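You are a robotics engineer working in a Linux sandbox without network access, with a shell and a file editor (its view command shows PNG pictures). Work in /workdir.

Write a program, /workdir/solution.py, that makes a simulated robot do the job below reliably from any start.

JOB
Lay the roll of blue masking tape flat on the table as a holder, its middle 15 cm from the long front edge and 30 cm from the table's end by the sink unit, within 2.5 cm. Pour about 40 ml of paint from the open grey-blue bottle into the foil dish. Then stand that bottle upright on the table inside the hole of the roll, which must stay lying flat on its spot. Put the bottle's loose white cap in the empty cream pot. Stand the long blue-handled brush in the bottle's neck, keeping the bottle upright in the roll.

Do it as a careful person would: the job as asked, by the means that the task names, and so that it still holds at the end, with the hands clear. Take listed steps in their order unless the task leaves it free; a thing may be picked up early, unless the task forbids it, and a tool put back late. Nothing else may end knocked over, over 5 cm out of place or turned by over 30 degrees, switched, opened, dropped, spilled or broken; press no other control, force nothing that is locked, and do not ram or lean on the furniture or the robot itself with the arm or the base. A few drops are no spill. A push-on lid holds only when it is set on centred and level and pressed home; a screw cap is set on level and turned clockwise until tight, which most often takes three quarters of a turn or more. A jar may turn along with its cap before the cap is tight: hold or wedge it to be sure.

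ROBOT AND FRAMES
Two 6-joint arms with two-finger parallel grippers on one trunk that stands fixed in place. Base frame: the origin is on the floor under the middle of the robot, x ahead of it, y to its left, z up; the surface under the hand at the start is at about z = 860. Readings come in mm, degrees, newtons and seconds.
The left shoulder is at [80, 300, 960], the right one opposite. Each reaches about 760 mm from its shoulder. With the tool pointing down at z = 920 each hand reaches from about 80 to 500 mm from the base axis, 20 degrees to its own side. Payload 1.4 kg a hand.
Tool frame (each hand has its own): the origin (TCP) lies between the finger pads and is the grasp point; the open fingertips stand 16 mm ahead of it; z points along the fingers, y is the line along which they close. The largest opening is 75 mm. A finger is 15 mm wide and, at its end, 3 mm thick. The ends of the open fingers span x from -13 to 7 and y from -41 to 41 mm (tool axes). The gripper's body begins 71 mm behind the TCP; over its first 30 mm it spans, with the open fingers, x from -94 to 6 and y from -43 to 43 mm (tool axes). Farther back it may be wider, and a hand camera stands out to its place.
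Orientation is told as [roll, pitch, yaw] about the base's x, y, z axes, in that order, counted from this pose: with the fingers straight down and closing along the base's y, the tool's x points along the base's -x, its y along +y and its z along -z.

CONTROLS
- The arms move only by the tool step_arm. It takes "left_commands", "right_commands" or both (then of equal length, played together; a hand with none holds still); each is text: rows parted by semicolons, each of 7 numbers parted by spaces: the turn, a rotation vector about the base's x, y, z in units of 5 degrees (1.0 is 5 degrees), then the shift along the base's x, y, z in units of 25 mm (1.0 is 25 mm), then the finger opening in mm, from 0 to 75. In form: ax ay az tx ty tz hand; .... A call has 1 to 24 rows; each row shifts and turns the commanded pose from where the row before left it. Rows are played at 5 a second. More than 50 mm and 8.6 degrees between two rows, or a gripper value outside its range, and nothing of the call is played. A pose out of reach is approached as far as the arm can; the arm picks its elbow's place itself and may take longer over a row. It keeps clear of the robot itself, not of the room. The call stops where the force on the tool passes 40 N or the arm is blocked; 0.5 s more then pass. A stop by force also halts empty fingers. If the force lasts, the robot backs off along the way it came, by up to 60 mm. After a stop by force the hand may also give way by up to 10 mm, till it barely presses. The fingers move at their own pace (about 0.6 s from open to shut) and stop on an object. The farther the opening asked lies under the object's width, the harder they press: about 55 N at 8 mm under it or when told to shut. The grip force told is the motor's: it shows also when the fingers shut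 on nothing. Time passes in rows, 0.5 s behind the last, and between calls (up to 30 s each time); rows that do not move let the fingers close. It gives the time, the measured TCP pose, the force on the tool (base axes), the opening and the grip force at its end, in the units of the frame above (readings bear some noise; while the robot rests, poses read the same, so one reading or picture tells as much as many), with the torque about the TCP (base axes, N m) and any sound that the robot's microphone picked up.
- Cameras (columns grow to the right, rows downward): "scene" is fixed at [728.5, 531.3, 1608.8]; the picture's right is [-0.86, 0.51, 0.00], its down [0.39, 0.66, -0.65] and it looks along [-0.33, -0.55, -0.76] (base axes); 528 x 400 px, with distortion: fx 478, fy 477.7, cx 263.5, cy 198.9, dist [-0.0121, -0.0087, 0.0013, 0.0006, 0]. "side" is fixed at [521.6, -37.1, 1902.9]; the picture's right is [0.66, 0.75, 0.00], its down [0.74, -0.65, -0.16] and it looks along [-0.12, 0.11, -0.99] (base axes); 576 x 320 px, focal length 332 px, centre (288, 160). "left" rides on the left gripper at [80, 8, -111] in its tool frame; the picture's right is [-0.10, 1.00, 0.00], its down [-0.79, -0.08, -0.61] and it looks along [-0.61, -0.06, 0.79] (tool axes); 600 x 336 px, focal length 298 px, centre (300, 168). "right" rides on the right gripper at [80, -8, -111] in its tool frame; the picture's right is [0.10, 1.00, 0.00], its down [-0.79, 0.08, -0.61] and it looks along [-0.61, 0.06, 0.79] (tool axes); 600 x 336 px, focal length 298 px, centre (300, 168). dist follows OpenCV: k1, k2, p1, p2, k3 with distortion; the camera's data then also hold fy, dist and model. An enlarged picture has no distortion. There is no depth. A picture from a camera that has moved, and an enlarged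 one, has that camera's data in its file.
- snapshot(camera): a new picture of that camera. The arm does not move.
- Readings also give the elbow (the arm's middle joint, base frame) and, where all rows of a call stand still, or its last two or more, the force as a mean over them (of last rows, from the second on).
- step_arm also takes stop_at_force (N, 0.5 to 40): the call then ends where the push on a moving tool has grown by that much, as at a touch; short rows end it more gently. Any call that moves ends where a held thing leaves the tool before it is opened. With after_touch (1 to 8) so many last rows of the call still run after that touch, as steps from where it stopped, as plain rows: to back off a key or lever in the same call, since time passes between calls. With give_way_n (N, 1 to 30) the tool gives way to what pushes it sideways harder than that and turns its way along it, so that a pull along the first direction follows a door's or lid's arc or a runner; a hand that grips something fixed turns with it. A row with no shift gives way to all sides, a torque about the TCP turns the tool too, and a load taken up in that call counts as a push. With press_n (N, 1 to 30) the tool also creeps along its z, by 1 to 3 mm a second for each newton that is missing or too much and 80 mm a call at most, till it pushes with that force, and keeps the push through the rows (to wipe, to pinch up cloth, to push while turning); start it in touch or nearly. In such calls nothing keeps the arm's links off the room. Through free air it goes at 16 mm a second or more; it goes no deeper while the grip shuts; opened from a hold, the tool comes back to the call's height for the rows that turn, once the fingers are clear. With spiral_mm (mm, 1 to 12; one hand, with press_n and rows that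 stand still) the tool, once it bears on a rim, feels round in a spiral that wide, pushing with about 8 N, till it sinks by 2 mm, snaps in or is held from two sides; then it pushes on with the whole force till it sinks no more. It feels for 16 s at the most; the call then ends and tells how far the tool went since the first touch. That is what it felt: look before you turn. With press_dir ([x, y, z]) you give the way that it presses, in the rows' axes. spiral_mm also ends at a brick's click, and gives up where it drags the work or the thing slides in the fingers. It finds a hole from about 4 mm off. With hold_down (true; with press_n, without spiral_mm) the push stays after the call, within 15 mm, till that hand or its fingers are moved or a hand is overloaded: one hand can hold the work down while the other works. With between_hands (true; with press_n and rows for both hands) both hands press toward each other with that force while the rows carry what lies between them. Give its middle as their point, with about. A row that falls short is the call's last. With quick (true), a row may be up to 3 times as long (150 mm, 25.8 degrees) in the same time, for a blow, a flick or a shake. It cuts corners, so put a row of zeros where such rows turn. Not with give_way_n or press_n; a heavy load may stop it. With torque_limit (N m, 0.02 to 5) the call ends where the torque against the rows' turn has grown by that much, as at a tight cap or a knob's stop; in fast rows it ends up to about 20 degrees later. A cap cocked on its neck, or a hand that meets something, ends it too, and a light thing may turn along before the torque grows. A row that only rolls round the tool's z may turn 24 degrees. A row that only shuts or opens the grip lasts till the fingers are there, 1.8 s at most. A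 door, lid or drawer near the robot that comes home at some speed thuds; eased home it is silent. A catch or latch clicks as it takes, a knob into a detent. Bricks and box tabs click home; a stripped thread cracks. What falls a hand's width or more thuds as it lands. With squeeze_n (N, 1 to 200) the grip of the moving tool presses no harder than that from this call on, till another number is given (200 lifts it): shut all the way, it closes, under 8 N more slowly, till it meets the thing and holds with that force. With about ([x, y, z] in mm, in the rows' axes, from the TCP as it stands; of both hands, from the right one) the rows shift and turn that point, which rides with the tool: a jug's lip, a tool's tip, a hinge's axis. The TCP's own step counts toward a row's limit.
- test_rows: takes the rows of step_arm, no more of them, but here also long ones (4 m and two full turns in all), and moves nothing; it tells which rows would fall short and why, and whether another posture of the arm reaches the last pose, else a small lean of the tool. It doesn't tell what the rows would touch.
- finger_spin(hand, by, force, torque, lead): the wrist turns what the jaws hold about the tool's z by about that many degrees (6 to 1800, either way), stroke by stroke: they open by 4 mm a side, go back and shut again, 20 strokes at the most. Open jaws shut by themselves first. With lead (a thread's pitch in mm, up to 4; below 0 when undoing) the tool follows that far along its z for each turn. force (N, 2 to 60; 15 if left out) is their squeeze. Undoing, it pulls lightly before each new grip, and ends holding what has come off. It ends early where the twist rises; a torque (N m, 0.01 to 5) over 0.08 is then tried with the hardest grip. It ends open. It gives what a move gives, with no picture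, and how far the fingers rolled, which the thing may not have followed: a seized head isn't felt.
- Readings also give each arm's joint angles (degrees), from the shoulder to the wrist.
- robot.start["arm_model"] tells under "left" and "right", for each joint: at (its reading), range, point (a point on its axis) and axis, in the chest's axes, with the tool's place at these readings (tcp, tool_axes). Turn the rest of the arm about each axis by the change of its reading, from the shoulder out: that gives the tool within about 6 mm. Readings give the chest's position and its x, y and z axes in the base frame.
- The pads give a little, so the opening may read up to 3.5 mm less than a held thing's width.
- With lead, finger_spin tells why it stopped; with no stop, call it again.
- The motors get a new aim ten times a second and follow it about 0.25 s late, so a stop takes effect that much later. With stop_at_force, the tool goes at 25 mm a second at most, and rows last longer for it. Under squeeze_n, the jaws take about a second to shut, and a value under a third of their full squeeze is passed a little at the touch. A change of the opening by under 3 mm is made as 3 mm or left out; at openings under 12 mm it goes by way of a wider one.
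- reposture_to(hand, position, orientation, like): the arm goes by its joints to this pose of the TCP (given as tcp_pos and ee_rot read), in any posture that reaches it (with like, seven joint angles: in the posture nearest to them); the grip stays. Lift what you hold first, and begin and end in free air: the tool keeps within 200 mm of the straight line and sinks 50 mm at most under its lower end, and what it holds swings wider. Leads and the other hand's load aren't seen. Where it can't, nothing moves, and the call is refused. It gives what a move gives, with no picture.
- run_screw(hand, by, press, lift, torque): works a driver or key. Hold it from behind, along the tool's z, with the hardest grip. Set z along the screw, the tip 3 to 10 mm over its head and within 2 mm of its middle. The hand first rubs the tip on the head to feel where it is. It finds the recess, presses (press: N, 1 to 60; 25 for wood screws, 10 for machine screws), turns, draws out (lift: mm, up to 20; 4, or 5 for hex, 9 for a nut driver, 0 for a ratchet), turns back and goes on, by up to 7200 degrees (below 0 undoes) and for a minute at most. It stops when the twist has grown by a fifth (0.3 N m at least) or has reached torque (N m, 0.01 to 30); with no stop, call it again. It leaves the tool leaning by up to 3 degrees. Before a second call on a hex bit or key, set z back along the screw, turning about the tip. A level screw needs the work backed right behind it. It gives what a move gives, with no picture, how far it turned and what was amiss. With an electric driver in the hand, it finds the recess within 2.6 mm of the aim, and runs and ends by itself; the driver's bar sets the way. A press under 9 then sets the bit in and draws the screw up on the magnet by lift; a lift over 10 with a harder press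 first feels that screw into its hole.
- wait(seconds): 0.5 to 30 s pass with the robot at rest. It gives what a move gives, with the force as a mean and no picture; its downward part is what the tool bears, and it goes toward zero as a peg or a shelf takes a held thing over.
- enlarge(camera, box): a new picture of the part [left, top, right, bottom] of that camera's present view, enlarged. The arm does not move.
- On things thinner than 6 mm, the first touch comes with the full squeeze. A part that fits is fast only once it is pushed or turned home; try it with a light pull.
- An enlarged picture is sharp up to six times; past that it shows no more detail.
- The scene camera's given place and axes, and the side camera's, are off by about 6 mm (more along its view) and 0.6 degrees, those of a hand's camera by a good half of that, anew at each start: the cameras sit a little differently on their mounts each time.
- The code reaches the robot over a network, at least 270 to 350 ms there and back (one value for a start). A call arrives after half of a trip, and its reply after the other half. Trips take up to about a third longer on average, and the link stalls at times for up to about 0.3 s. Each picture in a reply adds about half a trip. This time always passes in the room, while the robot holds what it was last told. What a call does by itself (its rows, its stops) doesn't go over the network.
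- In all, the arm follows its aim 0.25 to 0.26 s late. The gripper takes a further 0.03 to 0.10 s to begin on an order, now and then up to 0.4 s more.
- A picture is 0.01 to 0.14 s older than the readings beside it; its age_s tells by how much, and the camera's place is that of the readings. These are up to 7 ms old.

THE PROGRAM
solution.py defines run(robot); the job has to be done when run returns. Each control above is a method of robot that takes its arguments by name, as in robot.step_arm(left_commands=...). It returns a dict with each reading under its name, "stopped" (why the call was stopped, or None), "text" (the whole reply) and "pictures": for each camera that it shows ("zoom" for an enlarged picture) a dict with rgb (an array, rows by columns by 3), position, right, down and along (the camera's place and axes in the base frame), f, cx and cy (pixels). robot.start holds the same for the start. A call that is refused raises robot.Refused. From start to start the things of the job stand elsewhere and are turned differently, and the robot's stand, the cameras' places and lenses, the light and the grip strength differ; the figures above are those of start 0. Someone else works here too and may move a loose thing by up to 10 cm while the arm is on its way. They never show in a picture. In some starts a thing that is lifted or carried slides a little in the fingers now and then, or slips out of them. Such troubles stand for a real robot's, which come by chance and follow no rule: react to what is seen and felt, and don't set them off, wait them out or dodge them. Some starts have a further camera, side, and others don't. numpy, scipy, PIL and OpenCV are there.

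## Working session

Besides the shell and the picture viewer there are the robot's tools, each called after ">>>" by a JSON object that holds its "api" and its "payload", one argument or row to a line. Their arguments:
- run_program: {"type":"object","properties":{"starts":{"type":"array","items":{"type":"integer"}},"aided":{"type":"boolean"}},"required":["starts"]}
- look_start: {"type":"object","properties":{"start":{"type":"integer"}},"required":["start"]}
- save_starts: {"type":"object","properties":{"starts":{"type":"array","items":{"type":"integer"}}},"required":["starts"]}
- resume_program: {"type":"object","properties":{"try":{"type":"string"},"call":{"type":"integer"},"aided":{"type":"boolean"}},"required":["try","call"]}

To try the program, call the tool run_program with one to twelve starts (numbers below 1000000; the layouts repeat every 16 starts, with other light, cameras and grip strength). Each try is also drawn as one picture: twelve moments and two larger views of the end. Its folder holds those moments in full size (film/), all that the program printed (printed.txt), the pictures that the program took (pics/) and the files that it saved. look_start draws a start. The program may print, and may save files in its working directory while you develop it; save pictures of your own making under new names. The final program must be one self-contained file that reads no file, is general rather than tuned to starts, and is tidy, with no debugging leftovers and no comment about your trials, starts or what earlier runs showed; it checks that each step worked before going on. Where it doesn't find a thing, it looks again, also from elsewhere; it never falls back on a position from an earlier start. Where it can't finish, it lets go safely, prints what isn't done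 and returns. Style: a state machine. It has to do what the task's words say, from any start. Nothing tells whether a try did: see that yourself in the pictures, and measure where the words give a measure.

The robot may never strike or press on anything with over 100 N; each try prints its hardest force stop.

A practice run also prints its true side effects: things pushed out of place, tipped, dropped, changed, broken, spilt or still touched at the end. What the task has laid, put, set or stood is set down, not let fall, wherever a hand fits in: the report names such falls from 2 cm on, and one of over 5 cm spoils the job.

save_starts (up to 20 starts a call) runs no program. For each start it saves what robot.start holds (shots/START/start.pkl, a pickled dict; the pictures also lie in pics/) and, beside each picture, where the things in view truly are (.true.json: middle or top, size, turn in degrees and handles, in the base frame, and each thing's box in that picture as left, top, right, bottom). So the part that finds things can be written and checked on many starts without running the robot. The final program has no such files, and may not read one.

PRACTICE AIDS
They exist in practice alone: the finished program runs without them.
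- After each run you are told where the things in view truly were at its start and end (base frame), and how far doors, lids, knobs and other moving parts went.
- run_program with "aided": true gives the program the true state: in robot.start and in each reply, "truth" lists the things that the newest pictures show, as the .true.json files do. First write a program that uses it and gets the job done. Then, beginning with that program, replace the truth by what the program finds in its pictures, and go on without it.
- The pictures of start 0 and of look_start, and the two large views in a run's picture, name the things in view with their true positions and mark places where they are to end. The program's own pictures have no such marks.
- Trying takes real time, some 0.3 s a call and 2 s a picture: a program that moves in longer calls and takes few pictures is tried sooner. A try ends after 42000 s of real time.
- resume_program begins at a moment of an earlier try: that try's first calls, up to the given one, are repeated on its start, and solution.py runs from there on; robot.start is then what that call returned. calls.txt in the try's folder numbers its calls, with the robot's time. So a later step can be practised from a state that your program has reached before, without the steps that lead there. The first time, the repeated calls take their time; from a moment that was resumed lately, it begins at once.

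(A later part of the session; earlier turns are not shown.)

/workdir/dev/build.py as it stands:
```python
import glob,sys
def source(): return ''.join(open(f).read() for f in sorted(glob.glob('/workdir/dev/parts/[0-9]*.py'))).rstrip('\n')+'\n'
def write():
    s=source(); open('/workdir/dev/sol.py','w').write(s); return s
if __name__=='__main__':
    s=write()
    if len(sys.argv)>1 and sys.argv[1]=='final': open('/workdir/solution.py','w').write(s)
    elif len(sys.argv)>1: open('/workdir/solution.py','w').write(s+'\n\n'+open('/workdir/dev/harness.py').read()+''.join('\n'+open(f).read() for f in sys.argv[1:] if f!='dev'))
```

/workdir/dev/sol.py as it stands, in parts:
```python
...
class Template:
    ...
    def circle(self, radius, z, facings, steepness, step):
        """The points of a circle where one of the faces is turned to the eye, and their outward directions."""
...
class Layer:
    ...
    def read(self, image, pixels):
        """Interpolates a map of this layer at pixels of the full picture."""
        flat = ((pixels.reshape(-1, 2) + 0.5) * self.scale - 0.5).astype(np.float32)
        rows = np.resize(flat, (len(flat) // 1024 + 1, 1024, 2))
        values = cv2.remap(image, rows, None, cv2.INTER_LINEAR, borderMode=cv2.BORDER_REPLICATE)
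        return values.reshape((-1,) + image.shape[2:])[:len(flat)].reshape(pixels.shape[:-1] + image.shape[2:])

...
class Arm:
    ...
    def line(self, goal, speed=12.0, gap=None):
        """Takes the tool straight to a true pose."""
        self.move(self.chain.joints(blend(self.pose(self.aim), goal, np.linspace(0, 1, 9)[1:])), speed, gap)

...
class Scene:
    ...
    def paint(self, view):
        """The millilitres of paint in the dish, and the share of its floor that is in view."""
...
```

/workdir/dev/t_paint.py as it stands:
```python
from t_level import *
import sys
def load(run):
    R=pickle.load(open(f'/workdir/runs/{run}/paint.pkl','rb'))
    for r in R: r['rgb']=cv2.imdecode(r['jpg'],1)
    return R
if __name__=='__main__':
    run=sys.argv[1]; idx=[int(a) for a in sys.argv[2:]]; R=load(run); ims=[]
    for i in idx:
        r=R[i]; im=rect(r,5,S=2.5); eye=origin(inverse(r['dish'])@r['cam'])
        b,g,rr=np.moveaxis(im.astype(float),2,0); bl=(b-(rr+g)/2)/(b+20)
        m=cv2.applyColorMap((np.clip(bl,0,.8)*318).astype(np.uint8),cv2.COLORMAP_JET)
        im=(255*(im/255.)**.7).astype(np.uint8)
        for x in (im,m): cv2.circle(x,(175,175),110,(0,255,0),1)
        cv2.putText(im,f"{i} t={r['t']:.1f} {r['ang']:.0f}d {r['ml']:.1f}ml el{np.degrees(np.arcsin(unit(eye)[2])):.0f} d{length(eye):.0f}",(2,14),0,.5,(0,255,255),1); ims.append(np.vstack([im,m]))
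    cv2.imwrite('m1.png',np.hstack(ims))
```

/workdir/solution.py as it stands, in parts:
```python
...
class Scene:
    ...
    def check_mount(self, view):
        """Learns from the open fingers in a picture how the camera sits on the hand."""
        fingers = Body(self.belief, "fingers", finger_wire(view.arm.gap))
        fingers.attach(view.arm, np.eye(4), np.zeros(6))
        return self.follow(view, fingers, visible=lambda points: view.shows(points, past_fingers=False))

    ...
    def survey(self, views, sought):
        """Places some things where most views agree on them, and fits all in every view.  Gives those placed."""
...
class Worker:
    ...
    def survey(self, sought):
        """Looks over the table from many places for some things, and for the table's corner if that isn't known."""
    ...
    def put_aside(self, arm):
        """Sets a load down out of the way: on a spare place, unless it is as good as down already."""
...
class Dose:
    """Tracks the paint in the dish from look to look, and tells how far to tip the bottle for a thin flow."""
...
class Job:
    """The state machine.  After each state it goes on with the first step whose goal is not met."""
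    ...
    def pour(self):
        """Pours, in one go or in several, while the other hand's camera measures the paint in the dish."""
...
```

```bash
cd /workdir/dev && cat ../runs/018_start160/printed.txt | head; for s in 193 194 196 198 203 207 200; do echo $s $(grep "paint t=" ../runs/020_start$s/out.txt | awk '{print $3,$4}' | sed 's/angle=//;s/ ml=/:/' | tail -14); done; cat t_paint4.py
```

```text
solution.py:723: RuntimeWarning: Mean of empty slice.
  self.share = self.edge_shown.mean()
numpy/_core/_methods.py:144: RuntimeWarning: invalid value encountered in scalar divide
  ret = ret.dtype.type(ret / rcount)
Setback while trying to lay the tape roll on its spot: the tape has been moved
Setback while trying to pour the paint into the dish: stopped in row 7 (left hand): the held thing left the to
Setback while trying to put the cap in the pot: the cap does not get into the pot
Setback while trying to put the cap in the pot: the left arm does not reach
The job is done.
ml=41.4
193 78.2:0.0 79.4:0.0 80.4:0.0 81.7:0.9 82.7:6.4 82.7:11.7 82.7:15.7 82.7:18.2 83.5:20.7 84.1:26.0 84.1:28.4 84.6:31.9 45.1:48.1 45.1:47.4
194 76.0:0.0 77.1:0.0 78.6:0.0 79.4:0.0 80.4:0.0 81.7:0.0 82.5:0.0 83.8:0.0 84.7:0.0 86.2:9.9 85.2:21.7 84.3:30.2 45.5:31.8 45.5:32.1
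196 75.3:0.0 76.5:0.0 77.9:0.0 79.2:0.0 80.4:0.0 81.3:0.0 82.5:0.0 83.6:0.0 84.8:0.0 85.8:0.0 86.8:11.7 86.0:23.6 44.9:32.3 44.9:32.9
198 77.8:0.0 79.3:0.0 80.4:0.0 81.2:0.0 82.4:0.7 83.6:3.2 84.2:9.7 83.7:13.6 84.4:17.3 84.8:20.6 85.3:22.0 85.9:29.2 45.2:32.1 45.2:32.1
203 76.9:0.0 78.1:0.0 79.1:0.0 80.1:0.0 81.5:0.0 82.6:0.0 83.7:0.0 84.7:0.0 85.9:6.6 85.6:15.8 84.8:20.9 85.2:28.1 45.0:31.2 45.0:31.0
207 78.2:1.6 78.8:0.5 80.1:0.6 81.1:0.7 82.1:0.6 83.3:0.6 84.4:0.0 85.6:0.2 86.7:0.8 87.7:1.0 89.0:15.0 87.4:34.7 45.6:50.2 45.6:50.2
200 77.9:0.0 79.3:0.0 80.5:0.0 81.5:0.2 82.7:1.5 83.4:6.8 83.4:11.1 83.4:14.5 84.1:17.0 84.5:19.5 85.1:26.0 85.0:28.4 45.0:31.0 45.0:31.1
from t_paint import *
ims=[]
for a in sys.argv[1:]:
    run,i=a.split(':'); i=int(i); r=load(glob.glob(f'/workdir/runs/{run}')[0].split('/')[-1])[i]; eye=origin(inverse(r['dish'])@r['cam']); r['dish']=r['dish']@turn(Z,bearing(eye)+90); eye=origin(inverse(r['dish'])@r['cam'])
    S=3; im=rect(r,5,S=S,H=60); im=(255*(im/255.)**.7).astype(np.uint8)
    def pl(P,col):
        P=P+(P-eye)*((P[:,2:]-5)/(eye[2]-P[:,2:]))
        for p in P: cv2.circle(im,(int((p[0]+60)*S),int((60-p[1])*S)),1,col,-1)
    for h,col in ((4,(0,0,255)),(6.5,(0,255,0)),(9,(0,255,255))): pl((42+.75*h)*heading(np.arange(0,181,10.))+h*Z,col)
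    cv2.putText(im,f"{run[-4:]} {i} {r['ang']:.0f}d {r['ml']:.1f}ml",(2,14),0,.5,(0,255,255),1); ims.append(im)
ims+=[ims[0]*0]*(-len(ims)%5)
cv2.imwrite('m1.png',np.vstack([np.hstack(ims[k:k+5]) for k in range(0,len(ims),5)]))
```

```bash
cd /workdir/dev && python t_paint4.py '020*203:-1' '020*194:-1' '020*198:-1' '020*196:-1' '020*200:-1' '020*192:-1' '020*202:-1' '020*197:-1' '020*193:-1' '020*207:-1'
```

```text
(no output)
```

View /workdir/dev/m1.png

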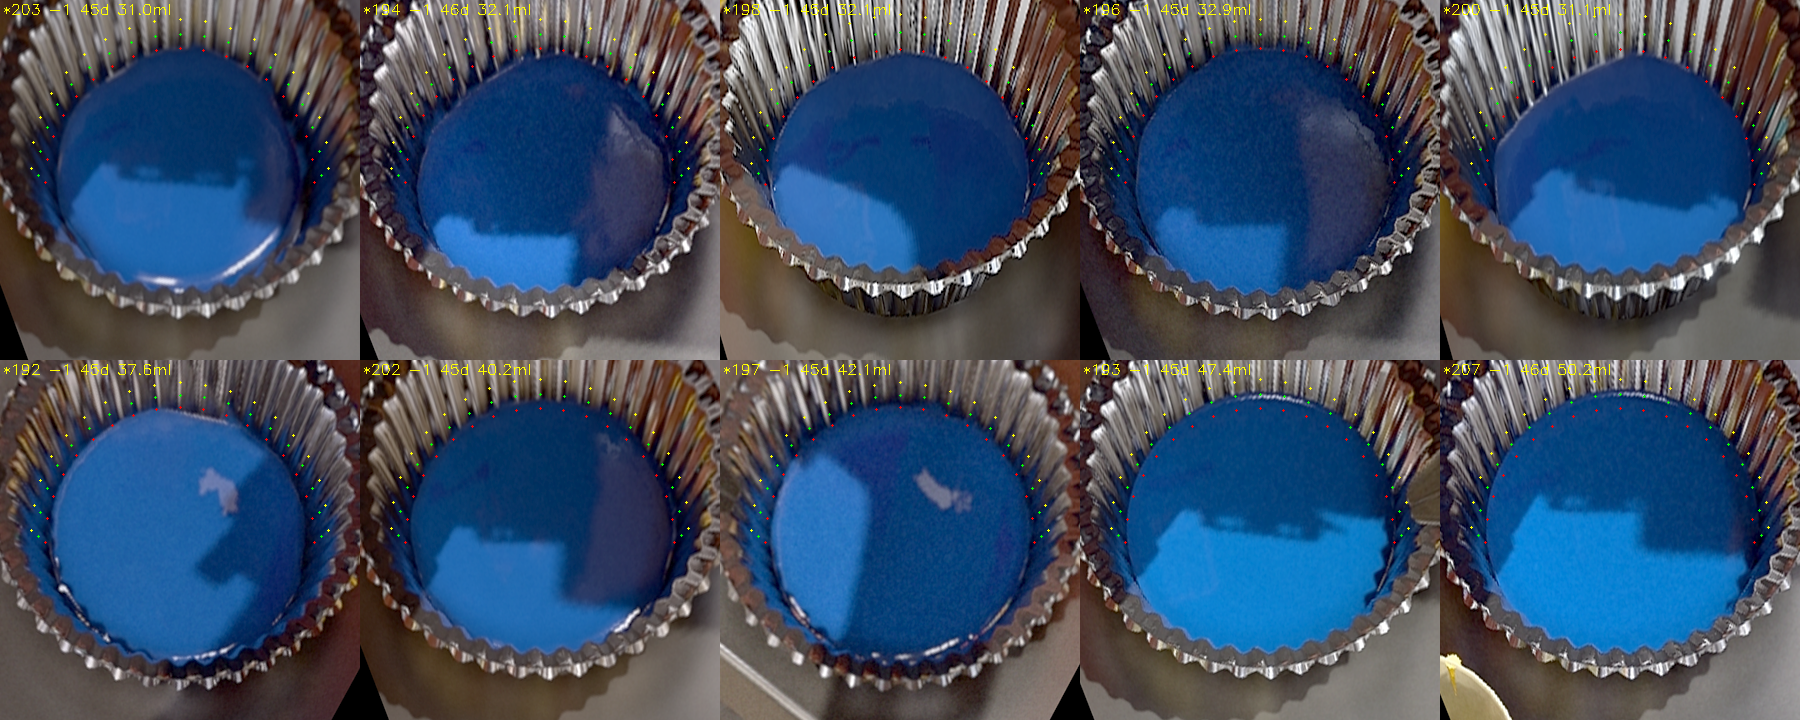

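```bash
cd /workdir/dev
cat > exp_pour.py <<'EOF'

def _note(self,seen,pouring):
    self.amount=seen
def _next(self,angle):
    if self.amount<2 and not hasattr(self,'a0'): return angle+np.interp(angle,[45,68,80],[5,1.5,0.6])
    if not hasattr(self,'a0'): self.a0=angle
    return None if angle>self.a0+11 or self.amount>100 else angle+0.22
Dose.next_angle=_next; Dose.note=_note
def main(robot):
    global _JOB
    _JOB=J=Job(robot); J.survey(); J.pour()
    for a in J.worker.arms:
        if a.load: J.worker.put_aside(a)
EOF
python build.py dev && cat exp_pour.py >> ../solution.py
```

```text
(no output)
```

>>> {"api": "run_program", "payload": {
  "starts": [193,198,203],
  "aided": true
}}

```text
start 193: the program ran to its end; ended at 129 s after 44 calls; force stops 0; side effects: none; picture: runs/021_start193/film.png
truly, at the start (base frame, mm): masking tape middle [613.0, 251.0, 872.0], turned 76.0 degrees; steel table top [930.0, -300.0, 860.0], turned -180.0 degrees; paint bottle middle [510.0, -187.0, 933.0], turned 20.0 degrees; foil dish middle [624.0, -187.0, 872.0], turned -82.0 degrees; paint bottle cap middle [550.0, 0.0, 868.0], turned -180.0 degrees; mixing pot middle [690.0, -57.0, 890.0], turned 59.0 degrees; art brush middle [645.0, -351.0, 865.0], turned 160.0 degrees; paint blue top [510.0, -187.0, 864.0], turned 20.0 degrees; glue stick middle [790.0, -320.0, 904.0], turned -90.0 degrees; glue stick cap middle [790.0, -320.0, 943.0], turned -90.0 degrees; flower painting middle [805.0, 320.0, 860.0], turned -169.0 degrees; rubber stamp middle [790.0, -420.0, 899.0], turned -102.0 degrees; blunt pencil middle [808.0, -222.0, 864.0], turned -91.0 degrees; blunt pencil middle [821.0, -258.0, 864.0], turned -82.0 degrees;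 sun painting middle [820.0, 205.0, 860.0], turned 172.0 degrees; blunt pencil middle [828.0, -191.0, 864.0], turned -97.0 degrees
truly, at the end (base frame, mm): masking tape middle [613.0, 251.0, 872.0], turned 76.0 degrees; steel table top [930.0, -300.0, 860.0], turned -180.0 degrees; paint bottle middle [510.0, -187.0, 933.0], turned 20.0 degrees; foil dish middle [624.0, -187.0, 872.0], turned -82.0 degrees; paint bottle cap middle [550.0, 0.0, 868.0], turned -180.0 degrees; mixing pot middle [690.0, -57.0, 890.0], turned 59.0 degrees; art brush middle [645.0, -351.0, 865.0], turned 160.0 degrees; paint blue top [510.0, -187.0, 864.0], turned 20.0 degrees
)
                                   ~~~~~~^^
  File "solution.py", line 2219, in g
    try: r=f(self,*a,**k)
           ~^^^^^^^^^^^^^
  File "solution.py", line 2050, in pour
    arm = worker.fetch(self.bottle, over_dish, self.in_roll)
  File "solution.py", line 1791, in fetch
    raise Setback(f"there is no good grip on the {thing.name}")
<run_path>.Setback: there is no good grip on the bottle

Traceback (most recent call last):
<run_path>.Setback: there is no good grip on the bottle
ml=0.0

start 198: the program ran to its end; ended at 366 s after 213 calls; force stops 0; side effects: none; picture: runs/021_start198/film.png
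truly, at the start (base frame, mm): masking tape middle [584.0, 164.0, 872.0], turned 163.0 degrees; steel table top [880.0, -350.0, 860.0], turned -180.0 degrees; paint bottle middle [516.0, -145.0, 933.0], turned 18.0 degrees; foil dish middle [588.0, -272.0, 872.0], turned -89.0 degrees; paint bottle cap middle [500.0, -50.0, 868.0], turned -180.0 degrees; mixing pot middle [637.0, -80.0, 890.0], turned 12.0 degrees; art brush middle [557.0, -448.0, 865.0], turned 126.0 degrees; paint blue top [516.0, -145.0, 864.0], turned 18.0 degrees; glue stick middle [740.0, -370.0, 904.0], turned -90.0 degrees; glue stick cap middle [740.0, -370.0, 943.0], turned -90.0 degrees; blunt pencil middle [758.0, -272.0, 864.0], turned -91.0 degrees; flower painting middle [755.0, 270.0, 860.0], turned -169.0 degrees; blunt pencil middle [771.0, -308.0, 864.0], turned -82.0 degrees; blunt pencil middle [778.0, -241.0, 864.0], turned -97.0 degrees; rubber stamp middle [740.0, -470.0, 899.0], turned -102.0 degrees; blank card middle [762.0, -155.0, 860.0], turned -173.0 degrees
truly, at the end (base frame, mm): masking tape middle [584.0, 164.0, 872.0], turned 163.0 degrees; steel table top [880.0, -350.0, 860.0], turned -180.0 degrees; paint bottle middle [477.0, -270.0, 933.0], turned -1.0 degrees; foil dish middle [588.0, -272.0, 872.0], turned -89.0 degrees; paint bottle cap middle [500.0, -50.0, 868.0], turned -180.0 degrees; mixing pot middle [637.0, -80.0, 890.0], turned 12.0 degrees; art brush middle [557.0, -448.0, 865.0], turned 126.0 degrees; paint blue top [477.0, -270.0, 864.0], turned -1.0 degrees; blank card middle [762.0, -155.0, 860.0], turned -173.0 degrees; glue stick cap middle [740.0, -370.0, 943.0], turned -90.0 degrees; glue stick middle [740.0, -370.0, 904.0],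 turned -90.0 degrees; blank card middle [778.0, -58.0, 860.0], turned 175.0 degrees; blunt pencil middle [758.0, -272.0, 864.0], turned -91.0 degrees; blank card middle [755.0, 39.0, 860.0], turned -176.0 degrees; blunt pencil middle [778.0, -241.0, 864.0], turned -97.0 degrees; blunt pencil middle [771.0, -308.0, 864.0], turned -82.0 degrees
truly, parts that move: ink pad lid turns from 0 (shut) to 115 (open) degrees: -0 at the start, -0 to -0 on the way, -0 at the end
ml=104.7

start 203: the program ran to its end; ended at 351 s after 225 calls; force stops 0; side effects: none; picture: runs/021_start203/film.png
truly, at the start (base frame, mm): masking tape middle [622.0, 227.0, 872.0], turned 171.0 degrees; steel table top [880.0, -300.0, 860.0], turned -180.0 degrees; paint bottle middle [501.0, -66.0, 933.0], turned 74.0 degrees; foil dish middle [570.0, -200.0, 872.0], turned -180.0 degrees; paint bottle cap middle [500.0, 0.0, 868.0], turned -180.0 degrees; mixing pot middle [651.0, -89.0, 890.0], turned -8.0 degrees; art brush middle [489.0, -396.0, 865.0], turned 77.0 degrees; paint blue top [501.0, -66.0, 864.0], turned 74.0 degrees; glue stick middle [740.0, -320.0, 904.0], turned -90.0 degrees; glue stick cap middle [740.0, -320.0, 943.0], turned -90.0 degrees; flower painting middle [755.0, 320.0, 860.0], turned -169.0 degrees; rubber stamp middle [740.0, -420.0, 899.0], turned -102.0 degrees; blunt pencil middle [758.0, -222.0, 864.0], turned -91.0 degrees; blunt pencil middle [771.0, -258.0, 864.0], turned -82.0 degrees; sun painting middle [770.0, 205.0, 860.0], turned 172.0 degrees; blunt pencil middle [778.0, -191.0, 864.0], turned -97.0 degrees
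truly, at the end (base frame, mm): masking tape middle [622.0, 227.0, 872.0], turned 171.0 degrees; steel table top [880.0, -300.0, 860.0], turned -180.0 degrees; paint bottle middle [545.0, -82.0, 933.0], turned 93.0 degrees; foil dish middle [570.0, -200.0, 872.0], turned -180.0 degrees; paint bottle cap middle [500.0, 0.0, 868.0], turned -180.0 degrees; mixing pot middle [651.0, -89.0, 890.0], turned -8.0 degrees; art brush middle [489.0, -396.0, 865.0], turned 77.0 degrees; paint blue top [545.0, -82.0, 864.0], turned 93.0 degrees; glue stick cap middle [740.0, -320.0, 943.0], turned -90.0 degrees; blank card middle [762.0, -105.0, 860.0], turned -173.0 degrees; glue stick middle [740.0, -320.0, 904.0], turned -90.0 degrees; blank card middle [778.0, -8.0, 860.0], turned 175.0 degrees; blunt pencil middle [758.0, -222.0, 864.0], turned -91.0 degrees; blank card middle [755.0, 89.0, 860.0], turned -176.0 degrees; blunt pencil middle [771.0, -258.0, 864.0], turned -82.0 degrees; blunt pencil middle [778.0, -191.0, 864.0], turned -97.0 degrees
ml=109.2
```

```bash
cd /workdir/dev && for s in 198 203; do echo $s $(grep "paint t=" ../runs/021_start$s/out.txt | awk '{print $2,$3,$4}' | sed 's/t=//;s/ angle=/@/;s/ ml=/:/' | awk -F: '$2>0.5' ); done; cat > t_cal2.py <<'EOF'
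import re,numpy as np,cv2
im=np.full((500,1400,3),255,np.uint8)
for k,s in enumerate(('198','203')):
    r=np.array([list(map(float,m)) for m in re.findall(r'paint t=([\d.]+) angle=([\d.]+) ml=([\d.]+)',open(f'../runs/021_start{s}/out.txt').read())])
    r=r[(r[:,1]>60)]; i0=np.argmax(r[:,2]>2)-2; r=r[i0:]
    for v in range(0,120,10): cv2.line(im,(700*k,490-4*v),(700*k+690,490-4*v),(220,220,220)); cv2.putText(im,str(v),(700*k,488-4*v),0,.4,(0,0,0))
    for i,(t,a,m) in enumerate(r):
        cv2.circle(im,(700*k+30+12*i,int(490-4*m)),3,(255,0,0),-1); cv2.circle(im,(700*k+30+12*i,int(490-4*7*(a-r[0,1]))),2,(0,0,255),-1)
cv2.imwrite('m1.png',im)
EOF
python t_cal2.py
```

```text
198 203.5@81.9:1.7 205.7@82.5:3.9 207.7@82.5:7.3 209.7@83.1:10.3 211.7@83.0:12.1 213.7@83.5:14.0 215.8@83.9:16.7 217.7@83.8:18.5 219.7@84.3:20.3 221.6@84.3:25.7 223.6@84.6:26.5 225.5@85.2:28.6 227.6@85.2:31.9 229.7@85.7:30.6 231.7@85.7:36.8 233.7@85.7:36.0 235.6@86.3:41.0 237.5@86.3:43.8 239.5@86.5:46.7 241.5@87.2:51.0 243.4@87.1:54.6 245.4@87.1:53.9 247.3@88.0:52.4 249.4@88.0:54.6 251.4@88.2:57.6 253.4@88.2:59.8 255.4@89.0:62.1 257.3@88.9:66.7 259.2@88.9:68.2 261.3@89.8:69.0 263.2@89.8:68.2 265.2@90.2:71.3 267.2@90.2:75.3 269.2@90.7:76.9 271.1@90.8:78.5 273.1@90.8:84.2 275.0@91.6:87.5 277.0@91.5:87.5 278.9@91.5:86.7 280.9@92.1:86.7 282.9@92.1:91.7 284.8@92.3:93.4 286.9@92.9:94.3 288.9@93.0:105.6 296.1@46.3:104.7 296.1@46.3:104.7
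203 194.7@81.7:0.6 196.6@82.1:2.7 198.4@82.3:5.3 200.2@82.6:7.4 202.0@82.8:8.7 203.8@82.8:10.7 205.7@83.5:13.1 207.5@83.5:14.6 209.3@83.8:16.0 211.1@84.1:18.6 212.9@84.2:20.9 214.7@84.6:23.4 216.5@84.6:25.5 218.3@85.1:27.3 220.1@85.1:28.6 221.9@85.5:30.3 223.7@86.1:32.2 225.5@86.1:32.8 227.3@86.1:35.8 229.1@86.6:39.6 230.8@86.6:41.1 232.6@87.2:42.8 234.3@87.3:46.0 236.1@87.9:49.5 237.9@87.9:52.4 239.6@87.9:54.6 241.4@88.5:54.6 243.2@88.5:55.4 245.0@88.9:56.8 246.8@89.2:59.1 248.6@89.2:63.6 250.3@89.9:66.7 252.1@89.8:68.2 253.9@90.1:68.2 255.7@90.4:68.2 257.4@90.6:71.3 259.2@90.9:74.5 261.0@90.9:74.5 262.7@91.4:78.5 264.6@91.7:81.0 266.3@92.0:86.7 268.1@92.0:87.5 269.9@92.4:84.2 271.7@92.4:84.2 273.5@92.8:88.4 275.2@92.8:89.2 277.1@93.2:90.1 278.9@93.3:96.9 280.7@93.7:97.7 282.4@94.3:100.3 289.7@46.0:110.1 289.7@46.0:109.2
```

View /workdir/dev/m1.png

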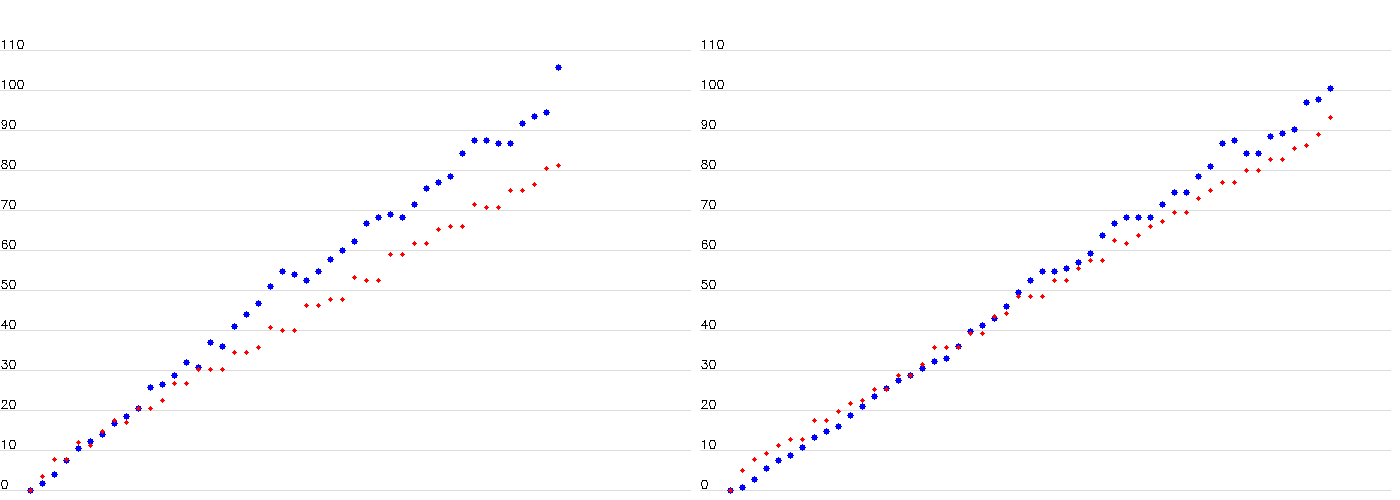

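```bash
cd /workdir/dev
for r in 020 021; do echo $r $(grep "paint t=" ../runs/${r}_start203/out.txt | awk '{print $2,$3,$4}' | sed 's/t=//;s/ angle=/@/;s/ ml=/:/' | head -28 ); grep "best_grip\|plan_for\|sits_well\|bottle  ok" ../runs/${r}_start203/out.txt | grep -v tape | sed -n 1,16p | cut -c1-170; done
python - <<'EOF'
import pickle,cv2,numpy as np
rows=[]
for run in('020_start203','021_start203'):
    P=pickle.load(open(f'/workdir/runs/{run}/paint.pkl','rb')); i0=next(i for i,p in enumerate(P) if p['ml']>1)
    row=[]
    for p in P[i0-3:i0+2]:
        im=cv2.resize(cv2.imdecode(p['jpg'],1)[...,::-1].copy(),(400,224)); cv2.putText(im,f"{p['ang']:.1f} {p['ml']:.1f}",(2,14),0,.5,(0,255,255),1); row.append(im)
    rows.append(np.hstack(row))
cv2.imwrite('m1.png',np.vstack(rows))
EOF
```

```text
020 209.8@44.6:0.0 213.0@49.9:0.0 214.9@54.1:0.0 216.7@57.5:0.0 218.6@60.8:0.0 220.4@63.1:0.0 222.3@65.5:0.0 224.1@67.0:0.0 226.0@68.7:0.0 227.8@70.4:0.0 229.6@71.7:0.0 231.4@73.1:0.0 233.2@74.0:0.0 235.1@75.4:0.0 236.9@76.9:0.0 238.8@78.1:0.0 240.6@79.1:0.0 242.4@80.1:0.0 244.2@81.5:0.0 246.1@82.6:0.0 247.9@83.7:0.0 249.8@84.7:0.0 251.6@85.9:6.6 253.4@85.6:15.8 255.3@84.8:20.9 257.1@85.2:28.1 263.9@45.0:31.2 263.9@45.0:31.0
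      fit p9 l bottle  ok  q=0.58 c=0.70 o=0.48 sh=0.91 m=2.1 d=535 [498.4 -70.2 934.4] ('err', array([-2.6, -4.2,  1.4]))
      fit p10 r bottle  ok  q=0.65 c=0.67 o=0.64 sh=1.00 m=1.6 d=449 [498.4 -69.5 934.6] ('err', array([-2.6, -3.5,  1.6]))
   [39 t=106 w=174] sits_well cpu=0.1 (True, array([ 0.1, -0.7, -0.1, -0.5, -1.7, -1.1]))
   [39 t=106 w=174] plan_for cpu=0.0 (-0.1, 'at [543. 151. 942.] tilt 36 az -20')
      fit p16 l bottle  ok  q=0.56 c=0.69 o=0.46 sh=0.87 m=4.4 d=535 [498.9 -69.4 933.3] ('err', array([-2.1, -3.4,  0.3]))
      fit p17 r bottle  ok  q=0.64 c=0.65 o=0.62 sh=1.00 m=0.8 d=449 [498.7 -69.2 933.4] ('err', array([-2.3, -3.2,  0.4]))
   [55 t=139 w=215] best_grip cpu=0.6 ('bottle', -1.1, ('right', 'at [ 0.  0. 90.] tilt 70 az 0'))
      fit p18 r bottle  ok  q=0.61 c=0.64 o=0.61 sh=0.64 m=2.7 d=215 [498.7 -69.4 933.8] ('err', array([-2.3, -3.4,  0.8]))
      fit p19 r bottle  ok  q=0.51 c=0.47 o=0.56 sh=0.66 m=1.9 d=162 [499.  -69.2 933.9] ('err', array([-2. , -3.2,  0.9]))
      fit p20 l bottle  ok  q=0.59 c=0.66 o=0.53 sh=0.68 m=5.8 d=304 [499.6 -74.5 960. ] ('err', array([ 0.6, -7.5,  1. ]))
   [69 t=174 w=255] sits_well cpu=0.2 (True, array([ 0.8, -0.7, -2.3, -1.5,  5. ,  1.7]))
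   [71 t=182 w=265] plan_for cpu=0.0 (-9.9, 'at [ 589. -242.  948.] tilt 79 az 9')
      fit p21 l bottle  ok  q=0.68 c=0.76 o=0.69 sh=0.58 m=1.9 d=291 [ 571.8 -213.5  980.7] ('err', array([-0.2, -6.5, -1.3]))
      fit p22 l bottle  ok  q=0.68 c=0.77 o=0.60 sh=0.80 m=7.1 d=293 [ 569.7 -210.9  982. ] ('err', array([-2.3, -3.9,  0. ]))
      fit p23 l bottle  ok  q=0.57 c=0.61 o=0.54 sh=0.79 m=4.1 d=340 [ 568.8 -210.7  982.3] ('err', array([-3.2, -3.7,  0.3]))
      fit p52 l bottle  ok  q=0.68 c=0.79 o=0.59 sh=0.81 m=0.5 d=304 [ 573.9 -214.2  986.3] ('err', array([-3.1, -6.2,  0.3]))
021 153.4@44.4:0.0 156.6@49.7:0.0 158.4@53.9:0.0 160.2@57.7:0.0 162.0@60.6:0.0 163.8@63.4:0.0 165.6@65.4:0.0 167.4@67.2:0.0 169.2@68.8:0.0 171.0@70.3:0.0 172.8@71.6:0.0 174.7@73.0:0.0 176.5@74.0:0.0 178.3@74.9:0.0 180.1@76.0:0.0 181.9@76.7:0.0 183.8@77.5:0.0 185.6@78.2:0.0 187.4@79.0:0.0 189.2@79.8:0.0 191.1@80.2:0.0 192.9@81.0:0.0 194.7@81.7:0.6 196.6@82.1:2.7 198.4@82.3:5.3 200.2@82.6:7.4 202.0@82.8:8.7 203.8@82.8:10.7
      fit p9 l bottle  ok  q=0.55 c=0.62 o=0.49 sh=0.93 m=1.4 d=535 [497.9 -70.  934.7] ('err', array([-3.1, -4. ,  1.7]))
      fit p10 r bottle  ok  q=0.65 c=0.65 o=0.65 sh=1.00 m=1.7 d=449 [498.  -69.5 934.7] ('err', array([-3. , -3.5,  1.7]))
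   [26 t=59 w=70] best_grip cpu=0.5 ('bottle', -24.1, ('left', 'at [  0.   0. 100.] tilt 78 az 0'))
      fit p11 l bottle  ok  q=0.63 c=0.68 o=0.62 sh=0.62 m=3.8 d=215 [498.1 -69.3 934.2] ('err', array([-2.9, -3.3,  1.2]))
      fit p12 l bottle  ok  q=0.51 c=0.51 o=0.54 sh=0.62 m=2.9 d=161 [498.3 -69.1 933.6] ('err', array([-2.7, -3.1,  0.6]))
      fit p13 r bottle  ok  q=0.73 c=0.79 o=0.68 sh=0.96 m=2.2 d=302 [496.1 -69.2 958.3] ('err', array([-2.9, -2.2,  0.3]))
   [41 t=112 w=114] sits_well cpu=0.1 (True, array([ 0.2, -0.7, -1. , -2.8,  2.2,  0.3]))
   [43 t=120 w=127] plan_for cpu=0.0 (-13.9, 'at [ 595. -190.  953.] tilt 92 az -54')
      fit p14 r bottle  ok  q=0.86 c=0.93 o=0.79 sh=0.77 m=3.3 d=291 [ 575.8 -197.6  979.6] ('err', array([-3.2, -2.6,  1.6]))
      fit p15 r bottle  ok  q=0.79 c=0.85 o=0.73 sh=0.95 m=0.3 d=293 [ 575.3 -198.6  979. ] ('err', array([-3.7, -3.6,  1. ]))
      fit p16 r bottle  ok  q=0.63 c=0.63 o=0.64 sh=0.96 m=0.7 d=325 [ 575.3 -198.7  979. ] ('err', array([-3.7, -3.7,  1. ]))
   [208 t=308 w=3514] plan_for cpu=0.0 (-14.0, 'at [474. -56. 979.] tilt 79 az -20')
      fit p91 r bottle  ok  q=0.67 c=0.68 o=0.67 sh=0.95 m=1.3 d=303 [542.2 -83.  964.1] ('err', array([-3.8, -2. , -2.9]))
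      fit p92 r bottle  ok  q=0.70 c=0.71 o=0.70 sh=1.00 m=3.1 d=317 [541.6 -86.  932.8] ('err', array([-3.4, -4. , -0.2]))
```

View /workdir/dev/m1.png

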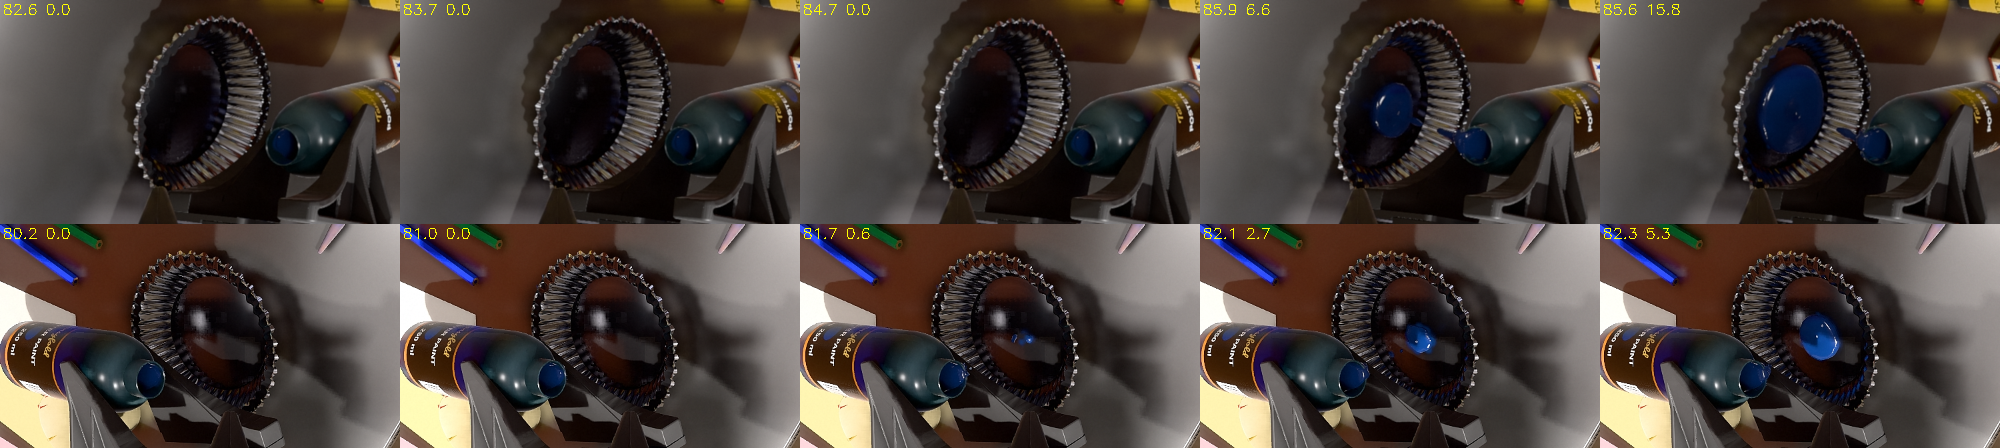

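```bash
cd /workdir/dev && python - <<'EOF'
import pickle,numpy as np
D=pickle.load(open('../runs/021_start203/log.pkl','rb'))
for n,k,r in D['log'][95:101]:
    print(n,{a:(str(b)[:150]) for a,b in k.items()},r.get('t'),[p.get('age_s') for p in (r.get('pictures') or {}).values()])
    for t in r.get('truth') or []:
        if 'paint b' in t['name'] and 'cap' not in t['name']: print('   ',t)
EOF
```

```text
step_arm {'left_commands': '0.0508 -0.1080 0.0120 -0.0039 -0.0000 -0.0043 0.0000;0.0000 0.0000 0.0000 0.0000 0.0000 0.0000 0.0000'} 191.1 []
    {'name': 'paint bottle', 'centre': [625.0, -173.0, 938.0], 'size': [52.0, 52.0, 146.0], 'yaw': 92.0, 'tilt': 79, 'foot_top_z': [892.0, 985.0]}
    {'name': 'paint blue', 'top': [687.0, -144.0, 926.0], 'size': [34.0, 34.0], 'yaw': 92.0}
enlarge {'camera': 'right', 'box': '[167, 18, 393, 144]'} None [0.042]
    {'name': 'paint bottle', 'centre': [625.0, -173.0, 938.0], 'size': [52.0, 52.0, 146.0], 'yaw': 92.0, 'tilt': 79, 'foot_top_z': [892.0, 985.0]}
    {'name': 'paint blue', 'top': [687.0, -144.0, 926.0], 'size': [34.0, 34.0], 'yaw': 92.0}
step_arm {'left_commands': '0.0506 -0.1080 0.0114 -0.0047 -0.0001 -0.0036 0.0000;0.0000 0.0000 0.0000 0.0000 0.0000 0.0000 0.0000'} 192.9 []
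    {'name': 'paint bottle', 'centre': [625.0, -174.0, 939.0], 'size': [52.0, 52.0, 146.0], 'yaw': 93.0, 'tilt': 80, 'foot_top_z': [893.0, 984.0]}
    {'name': 'paint blue', 'top': [687.0, -144.0, 927.0], 'size': [34.0, 34.0], 'yaw': 93.0}
enlarge {'camera': 'right', 'box': '[167, 18, 393, 144]'} None [0.021]
    {'name': 'paint bottle', 'centre': [625.0, -174.0, 939.0], 'size': [52.0, 52.0, 146.0], 'yaw': 93.0, 'tilt': 80, 'foot_top_z': [893.0, 984.0]}
    {'name': 'paint blue', 'top': [687.0, -144.0, 927.0], 'size': [34.0, 34.0], 'yaw': 93.0}
step_arm {'left_commands': '0.0505 -0.1081 0.0103 -0.0054 0.0000 -0.0037 0.0000;0.0000 0.0000 0.0000 0.0000 0.0000 0.0000 0.0000'} 194.7 []
    {'name': 'paint bottle', 'centre': [625.0, -174.0, 939.0], 'size': [52.0, 52.0, 146.0], 'yaw': 95.0, 'tilt': 81, 'foot_top_z': [894.0, 984.0]}
    {'name': 'paint blue', 'top': [687.0, -144.0, 928.0], 'size': [34.0, 34.0], 'yaw': 95.0}
enlarge {'camera': 'right', 'box': '[167, 18, 393, 144]'} None [0.047]
    {'name': 'paint bottle', 'centre': [625.0, -174.0, 939.0], 'size': [52.0, 52.0, 146.0], 'yaw': 95.0, 'tilt': 81, 'foot_top_z': [894.0, 984.0]}
    {'name': 'paint blue', 'top': [687.0, -144.0, 928.0], 'size': [34.0, 34.0], 'yaw': 95.0}
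```

```bash
cd /workdir/dev && cat > t_true.py <<'EOF'
import pickle,numpy as np,glob,re,sys
out={}
for d in sorted(glob.glob('../runs/01[89]_*')+glob.glob('../runs/02*')):
    try: P=pickle.load(open(d+'/paint.pkl','rb')); D=pickle.load(open(d+'/log.pkl','rb'))
    except Exception: continue
    t=0; tr={}
    for n,k,r in D['log']:
        t=r.get('t',t)
        if n=='enlarge':
            b=[x for x in r.get('truth') or [] if x['name']=='paint bottle']
            if b: tr.setdefault(t,(b[0].get('tilt',0),b[0]['yaw']))
    rows=np.array([(p['t'],p['ang'],tr.get(p['t'],(np.nan,0))[0],p['ml']) for p in P]); out[d[8:]]=rows
    i=[j for j in range(len(rows)) if rows[j,3]>2]
    if not i: continue
    i=i[0]; off=np.nanmean((rows[:,2]-rows[:,1])[rows[:,1]>70])
    print(d[8:11],d[-3:],f'true-est {off:+.1f} yaw {tr.get(P[i]["t"],(0,0))[1]:4.0f}',' '.join(f'{a+off:.1f}:{m:.1f}' for _,a,_,m in rows[i-2:i+7]))
pickle.dump(out,open('pours.pkl','wb'))
EOF
python t_true.py 2>/dev/null
```

```text
018 160 true-est -1.0 yaw -126 84.6:0.0 86.1:0.0 87.7:16.5 86.7:37.8 44.4:41.4
018 162 true-est -0.8 yaw   27 83.1:0.0 84.3:0.0 86.2:13.7 85.2:31.5 44.2:35.8 81.0:36.4 81.8:36.3 83.0:36.3 84.2:36.4
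018 164 true-est -1.0 yaw   25 81.6:0.0 83.0:0.0 84.7:6.0 83.7:17.6 83.3:22.6 82.8:25.6 83.4:28.6 83.5:30.2 83.9:31.7
018 166 true-est +0.2 yaw   26 80.9:0.0 82.4:0.6 84.0:6.7 83.2:11.6 83.2:13.7 84.3:15.4 84.6:18.2 85.2:20.7 85.2:24.5
019 177 true-est +0.0 yaw   42 85.0:0.0 86.0:0.0 87.3:13.6 85.3:27.9 45.2:40.5 45.2:40.5
019 182 true-est -0.6 yaw   26 80.8:0.0 82.0:1.8 82.4:6.0 82.1:8.9 82.4:10.9 82.7:12.8 83.1:14.8 83.7:17.2 84.0:21.7
019 183 true-est -0.4 yaw  127 80.6:0.0 81.7:0.0 83.1:2.8 83.1:8.8 82.3:13.0 82.2:15.2 82.6:16.2 83.3:18.6 83.3:21.1
019 185 true-est -0.1 yaw  -88 80.3:0.0 81.2:0.2 82.4:2.4 82.9:7.6 81.9:11.7 82.0:14.3 82.9:15.6 83.1:18.1 83.3:20.2
019 186 true-est -1.6 yaw   51 82.1:0.1 83.2:0.0 84.2:4.4 84.2:13.4 82.9:18.4 82.2:21.3 82.7:21.3 83.4:21.3 83.5:21.3
019 188 true-est -0.0 yaw -158 80.1:0.0 81.5:0.0 82.2:3.3 82.2:6.4 82.8:8.7 82.8:11.3 83.0:13.4 83.6:15.3 83.9:17.7
019 189 true-est -0.1 yaw  -78 80.3:0.0 81.5:0.4 82.4:4.2 82.4:8.3 82.0:11.2 82.6:12.8 83.1:15.5 83.2:17.9 83.4:21.1
019 191 true-est -0.9 yaw -158 82.9:0.0 83.7:0.0 85.1:7.6 84.3:17.1 82.5:20.5 82.5:22.3 83.1:23.2 83.4:27.4 83.1:30.6
020 192 true-est +1.6 yaw  -65 81.0:0.0 82.0:0.7 83.2:4.1 83.9:9.4 83.9:14.4 83.9:17.7 83.9:21.5 84.7:24.0 85.4:33.8
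020 193 true-est +0.5 yaw   35 80.9:0.0 82.2:0.9 83.3:6.4 83.2:11.7 83.2:15.7 83.2:18.2 84.0:20.7 84.6:26.0 84.6:28.4
020 194 true-est -0.4 yaw   27 83.4:0.0 84.3:0.0 85.8:9.9 84.8:21.7 83.9:30.2 45.1:31.8 45.1:32.1
020 195 true-est -1.5 yaw -151 80.8:0.0 82.0:0.0 83.1:2.1 83.8:9.5 83.2:15.2 83.1:18.1 84.4:21.0 84.8:25.5 84.8:32.6
020 196 true-est -0.4 yaw   26 84.4:0.0 85.4:0.0 86.4:11.7 85.6:23.6 44.5:32.3 44.5:32.9
020 197 true-est +0.7 yaw  124 84.2:0.0 85.6:0.0 86.6:12.4 85.5:31.7 45.6:42.1 45.6:42.1
020 198 true-est -0.7 yaw   37 80.6:0.0 81.7:0.7 83.0:3.2 83.5:9.7 83.0:13.6 83.7:17.3 84.1:20.6 84.7:22.0 85.2:29.2
020 200 true-est -0.5 yaw   37 81.0:0.2 82.3:1.5 83.0:6.8 83.0:11.1 83.0:14.5 83.6:17.0 84.1:19.5 84.6:26.0 84.5:28.4
020 202 true-est -0.5 yaw   55 83.0:0.0 84.1:0.0 85.2:7.0 85.0:18.1 84.2:24.1 84.2:26.9 85.0:36.6 44.5:40.2 44.5:40.2
020 203 true-est -0.9 yaw   40 82.8:0.0 83.8:0.0 85.0:6.6 84.7:15.8 83.8:20.9 84.3:28.1 44.1:31.2 44.1:31.0
020 206 true-est -0.6 yaw    9 84.2:0.1 85.1:0.0 86.4:11.8 85.8:27.0 44.9:43.8 44.9:43.1
020 207 true-est -1.0 yaw -153 85.7:0.8 86.7:1.0 87.9:15.0 86.4:34.7 44.6:50.2 44.6:50.2
021 198 true-est -0.6 yaw   26 80.8:0.0 81.3:1.7 81.9:3.9 81.9:7.3 82.4:10.3 82.4:12.1 82.9:14.0 83.3:16.7 83.2:18.5
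021 203 true-est -0.7 yaw   96 80.2:0.0 81.0:0.6 81.4:2.7 81.6:5.3 81.9:7.4 82.1:8.7 82.1:10.7 82.7:13.1 82.7:14.6
```

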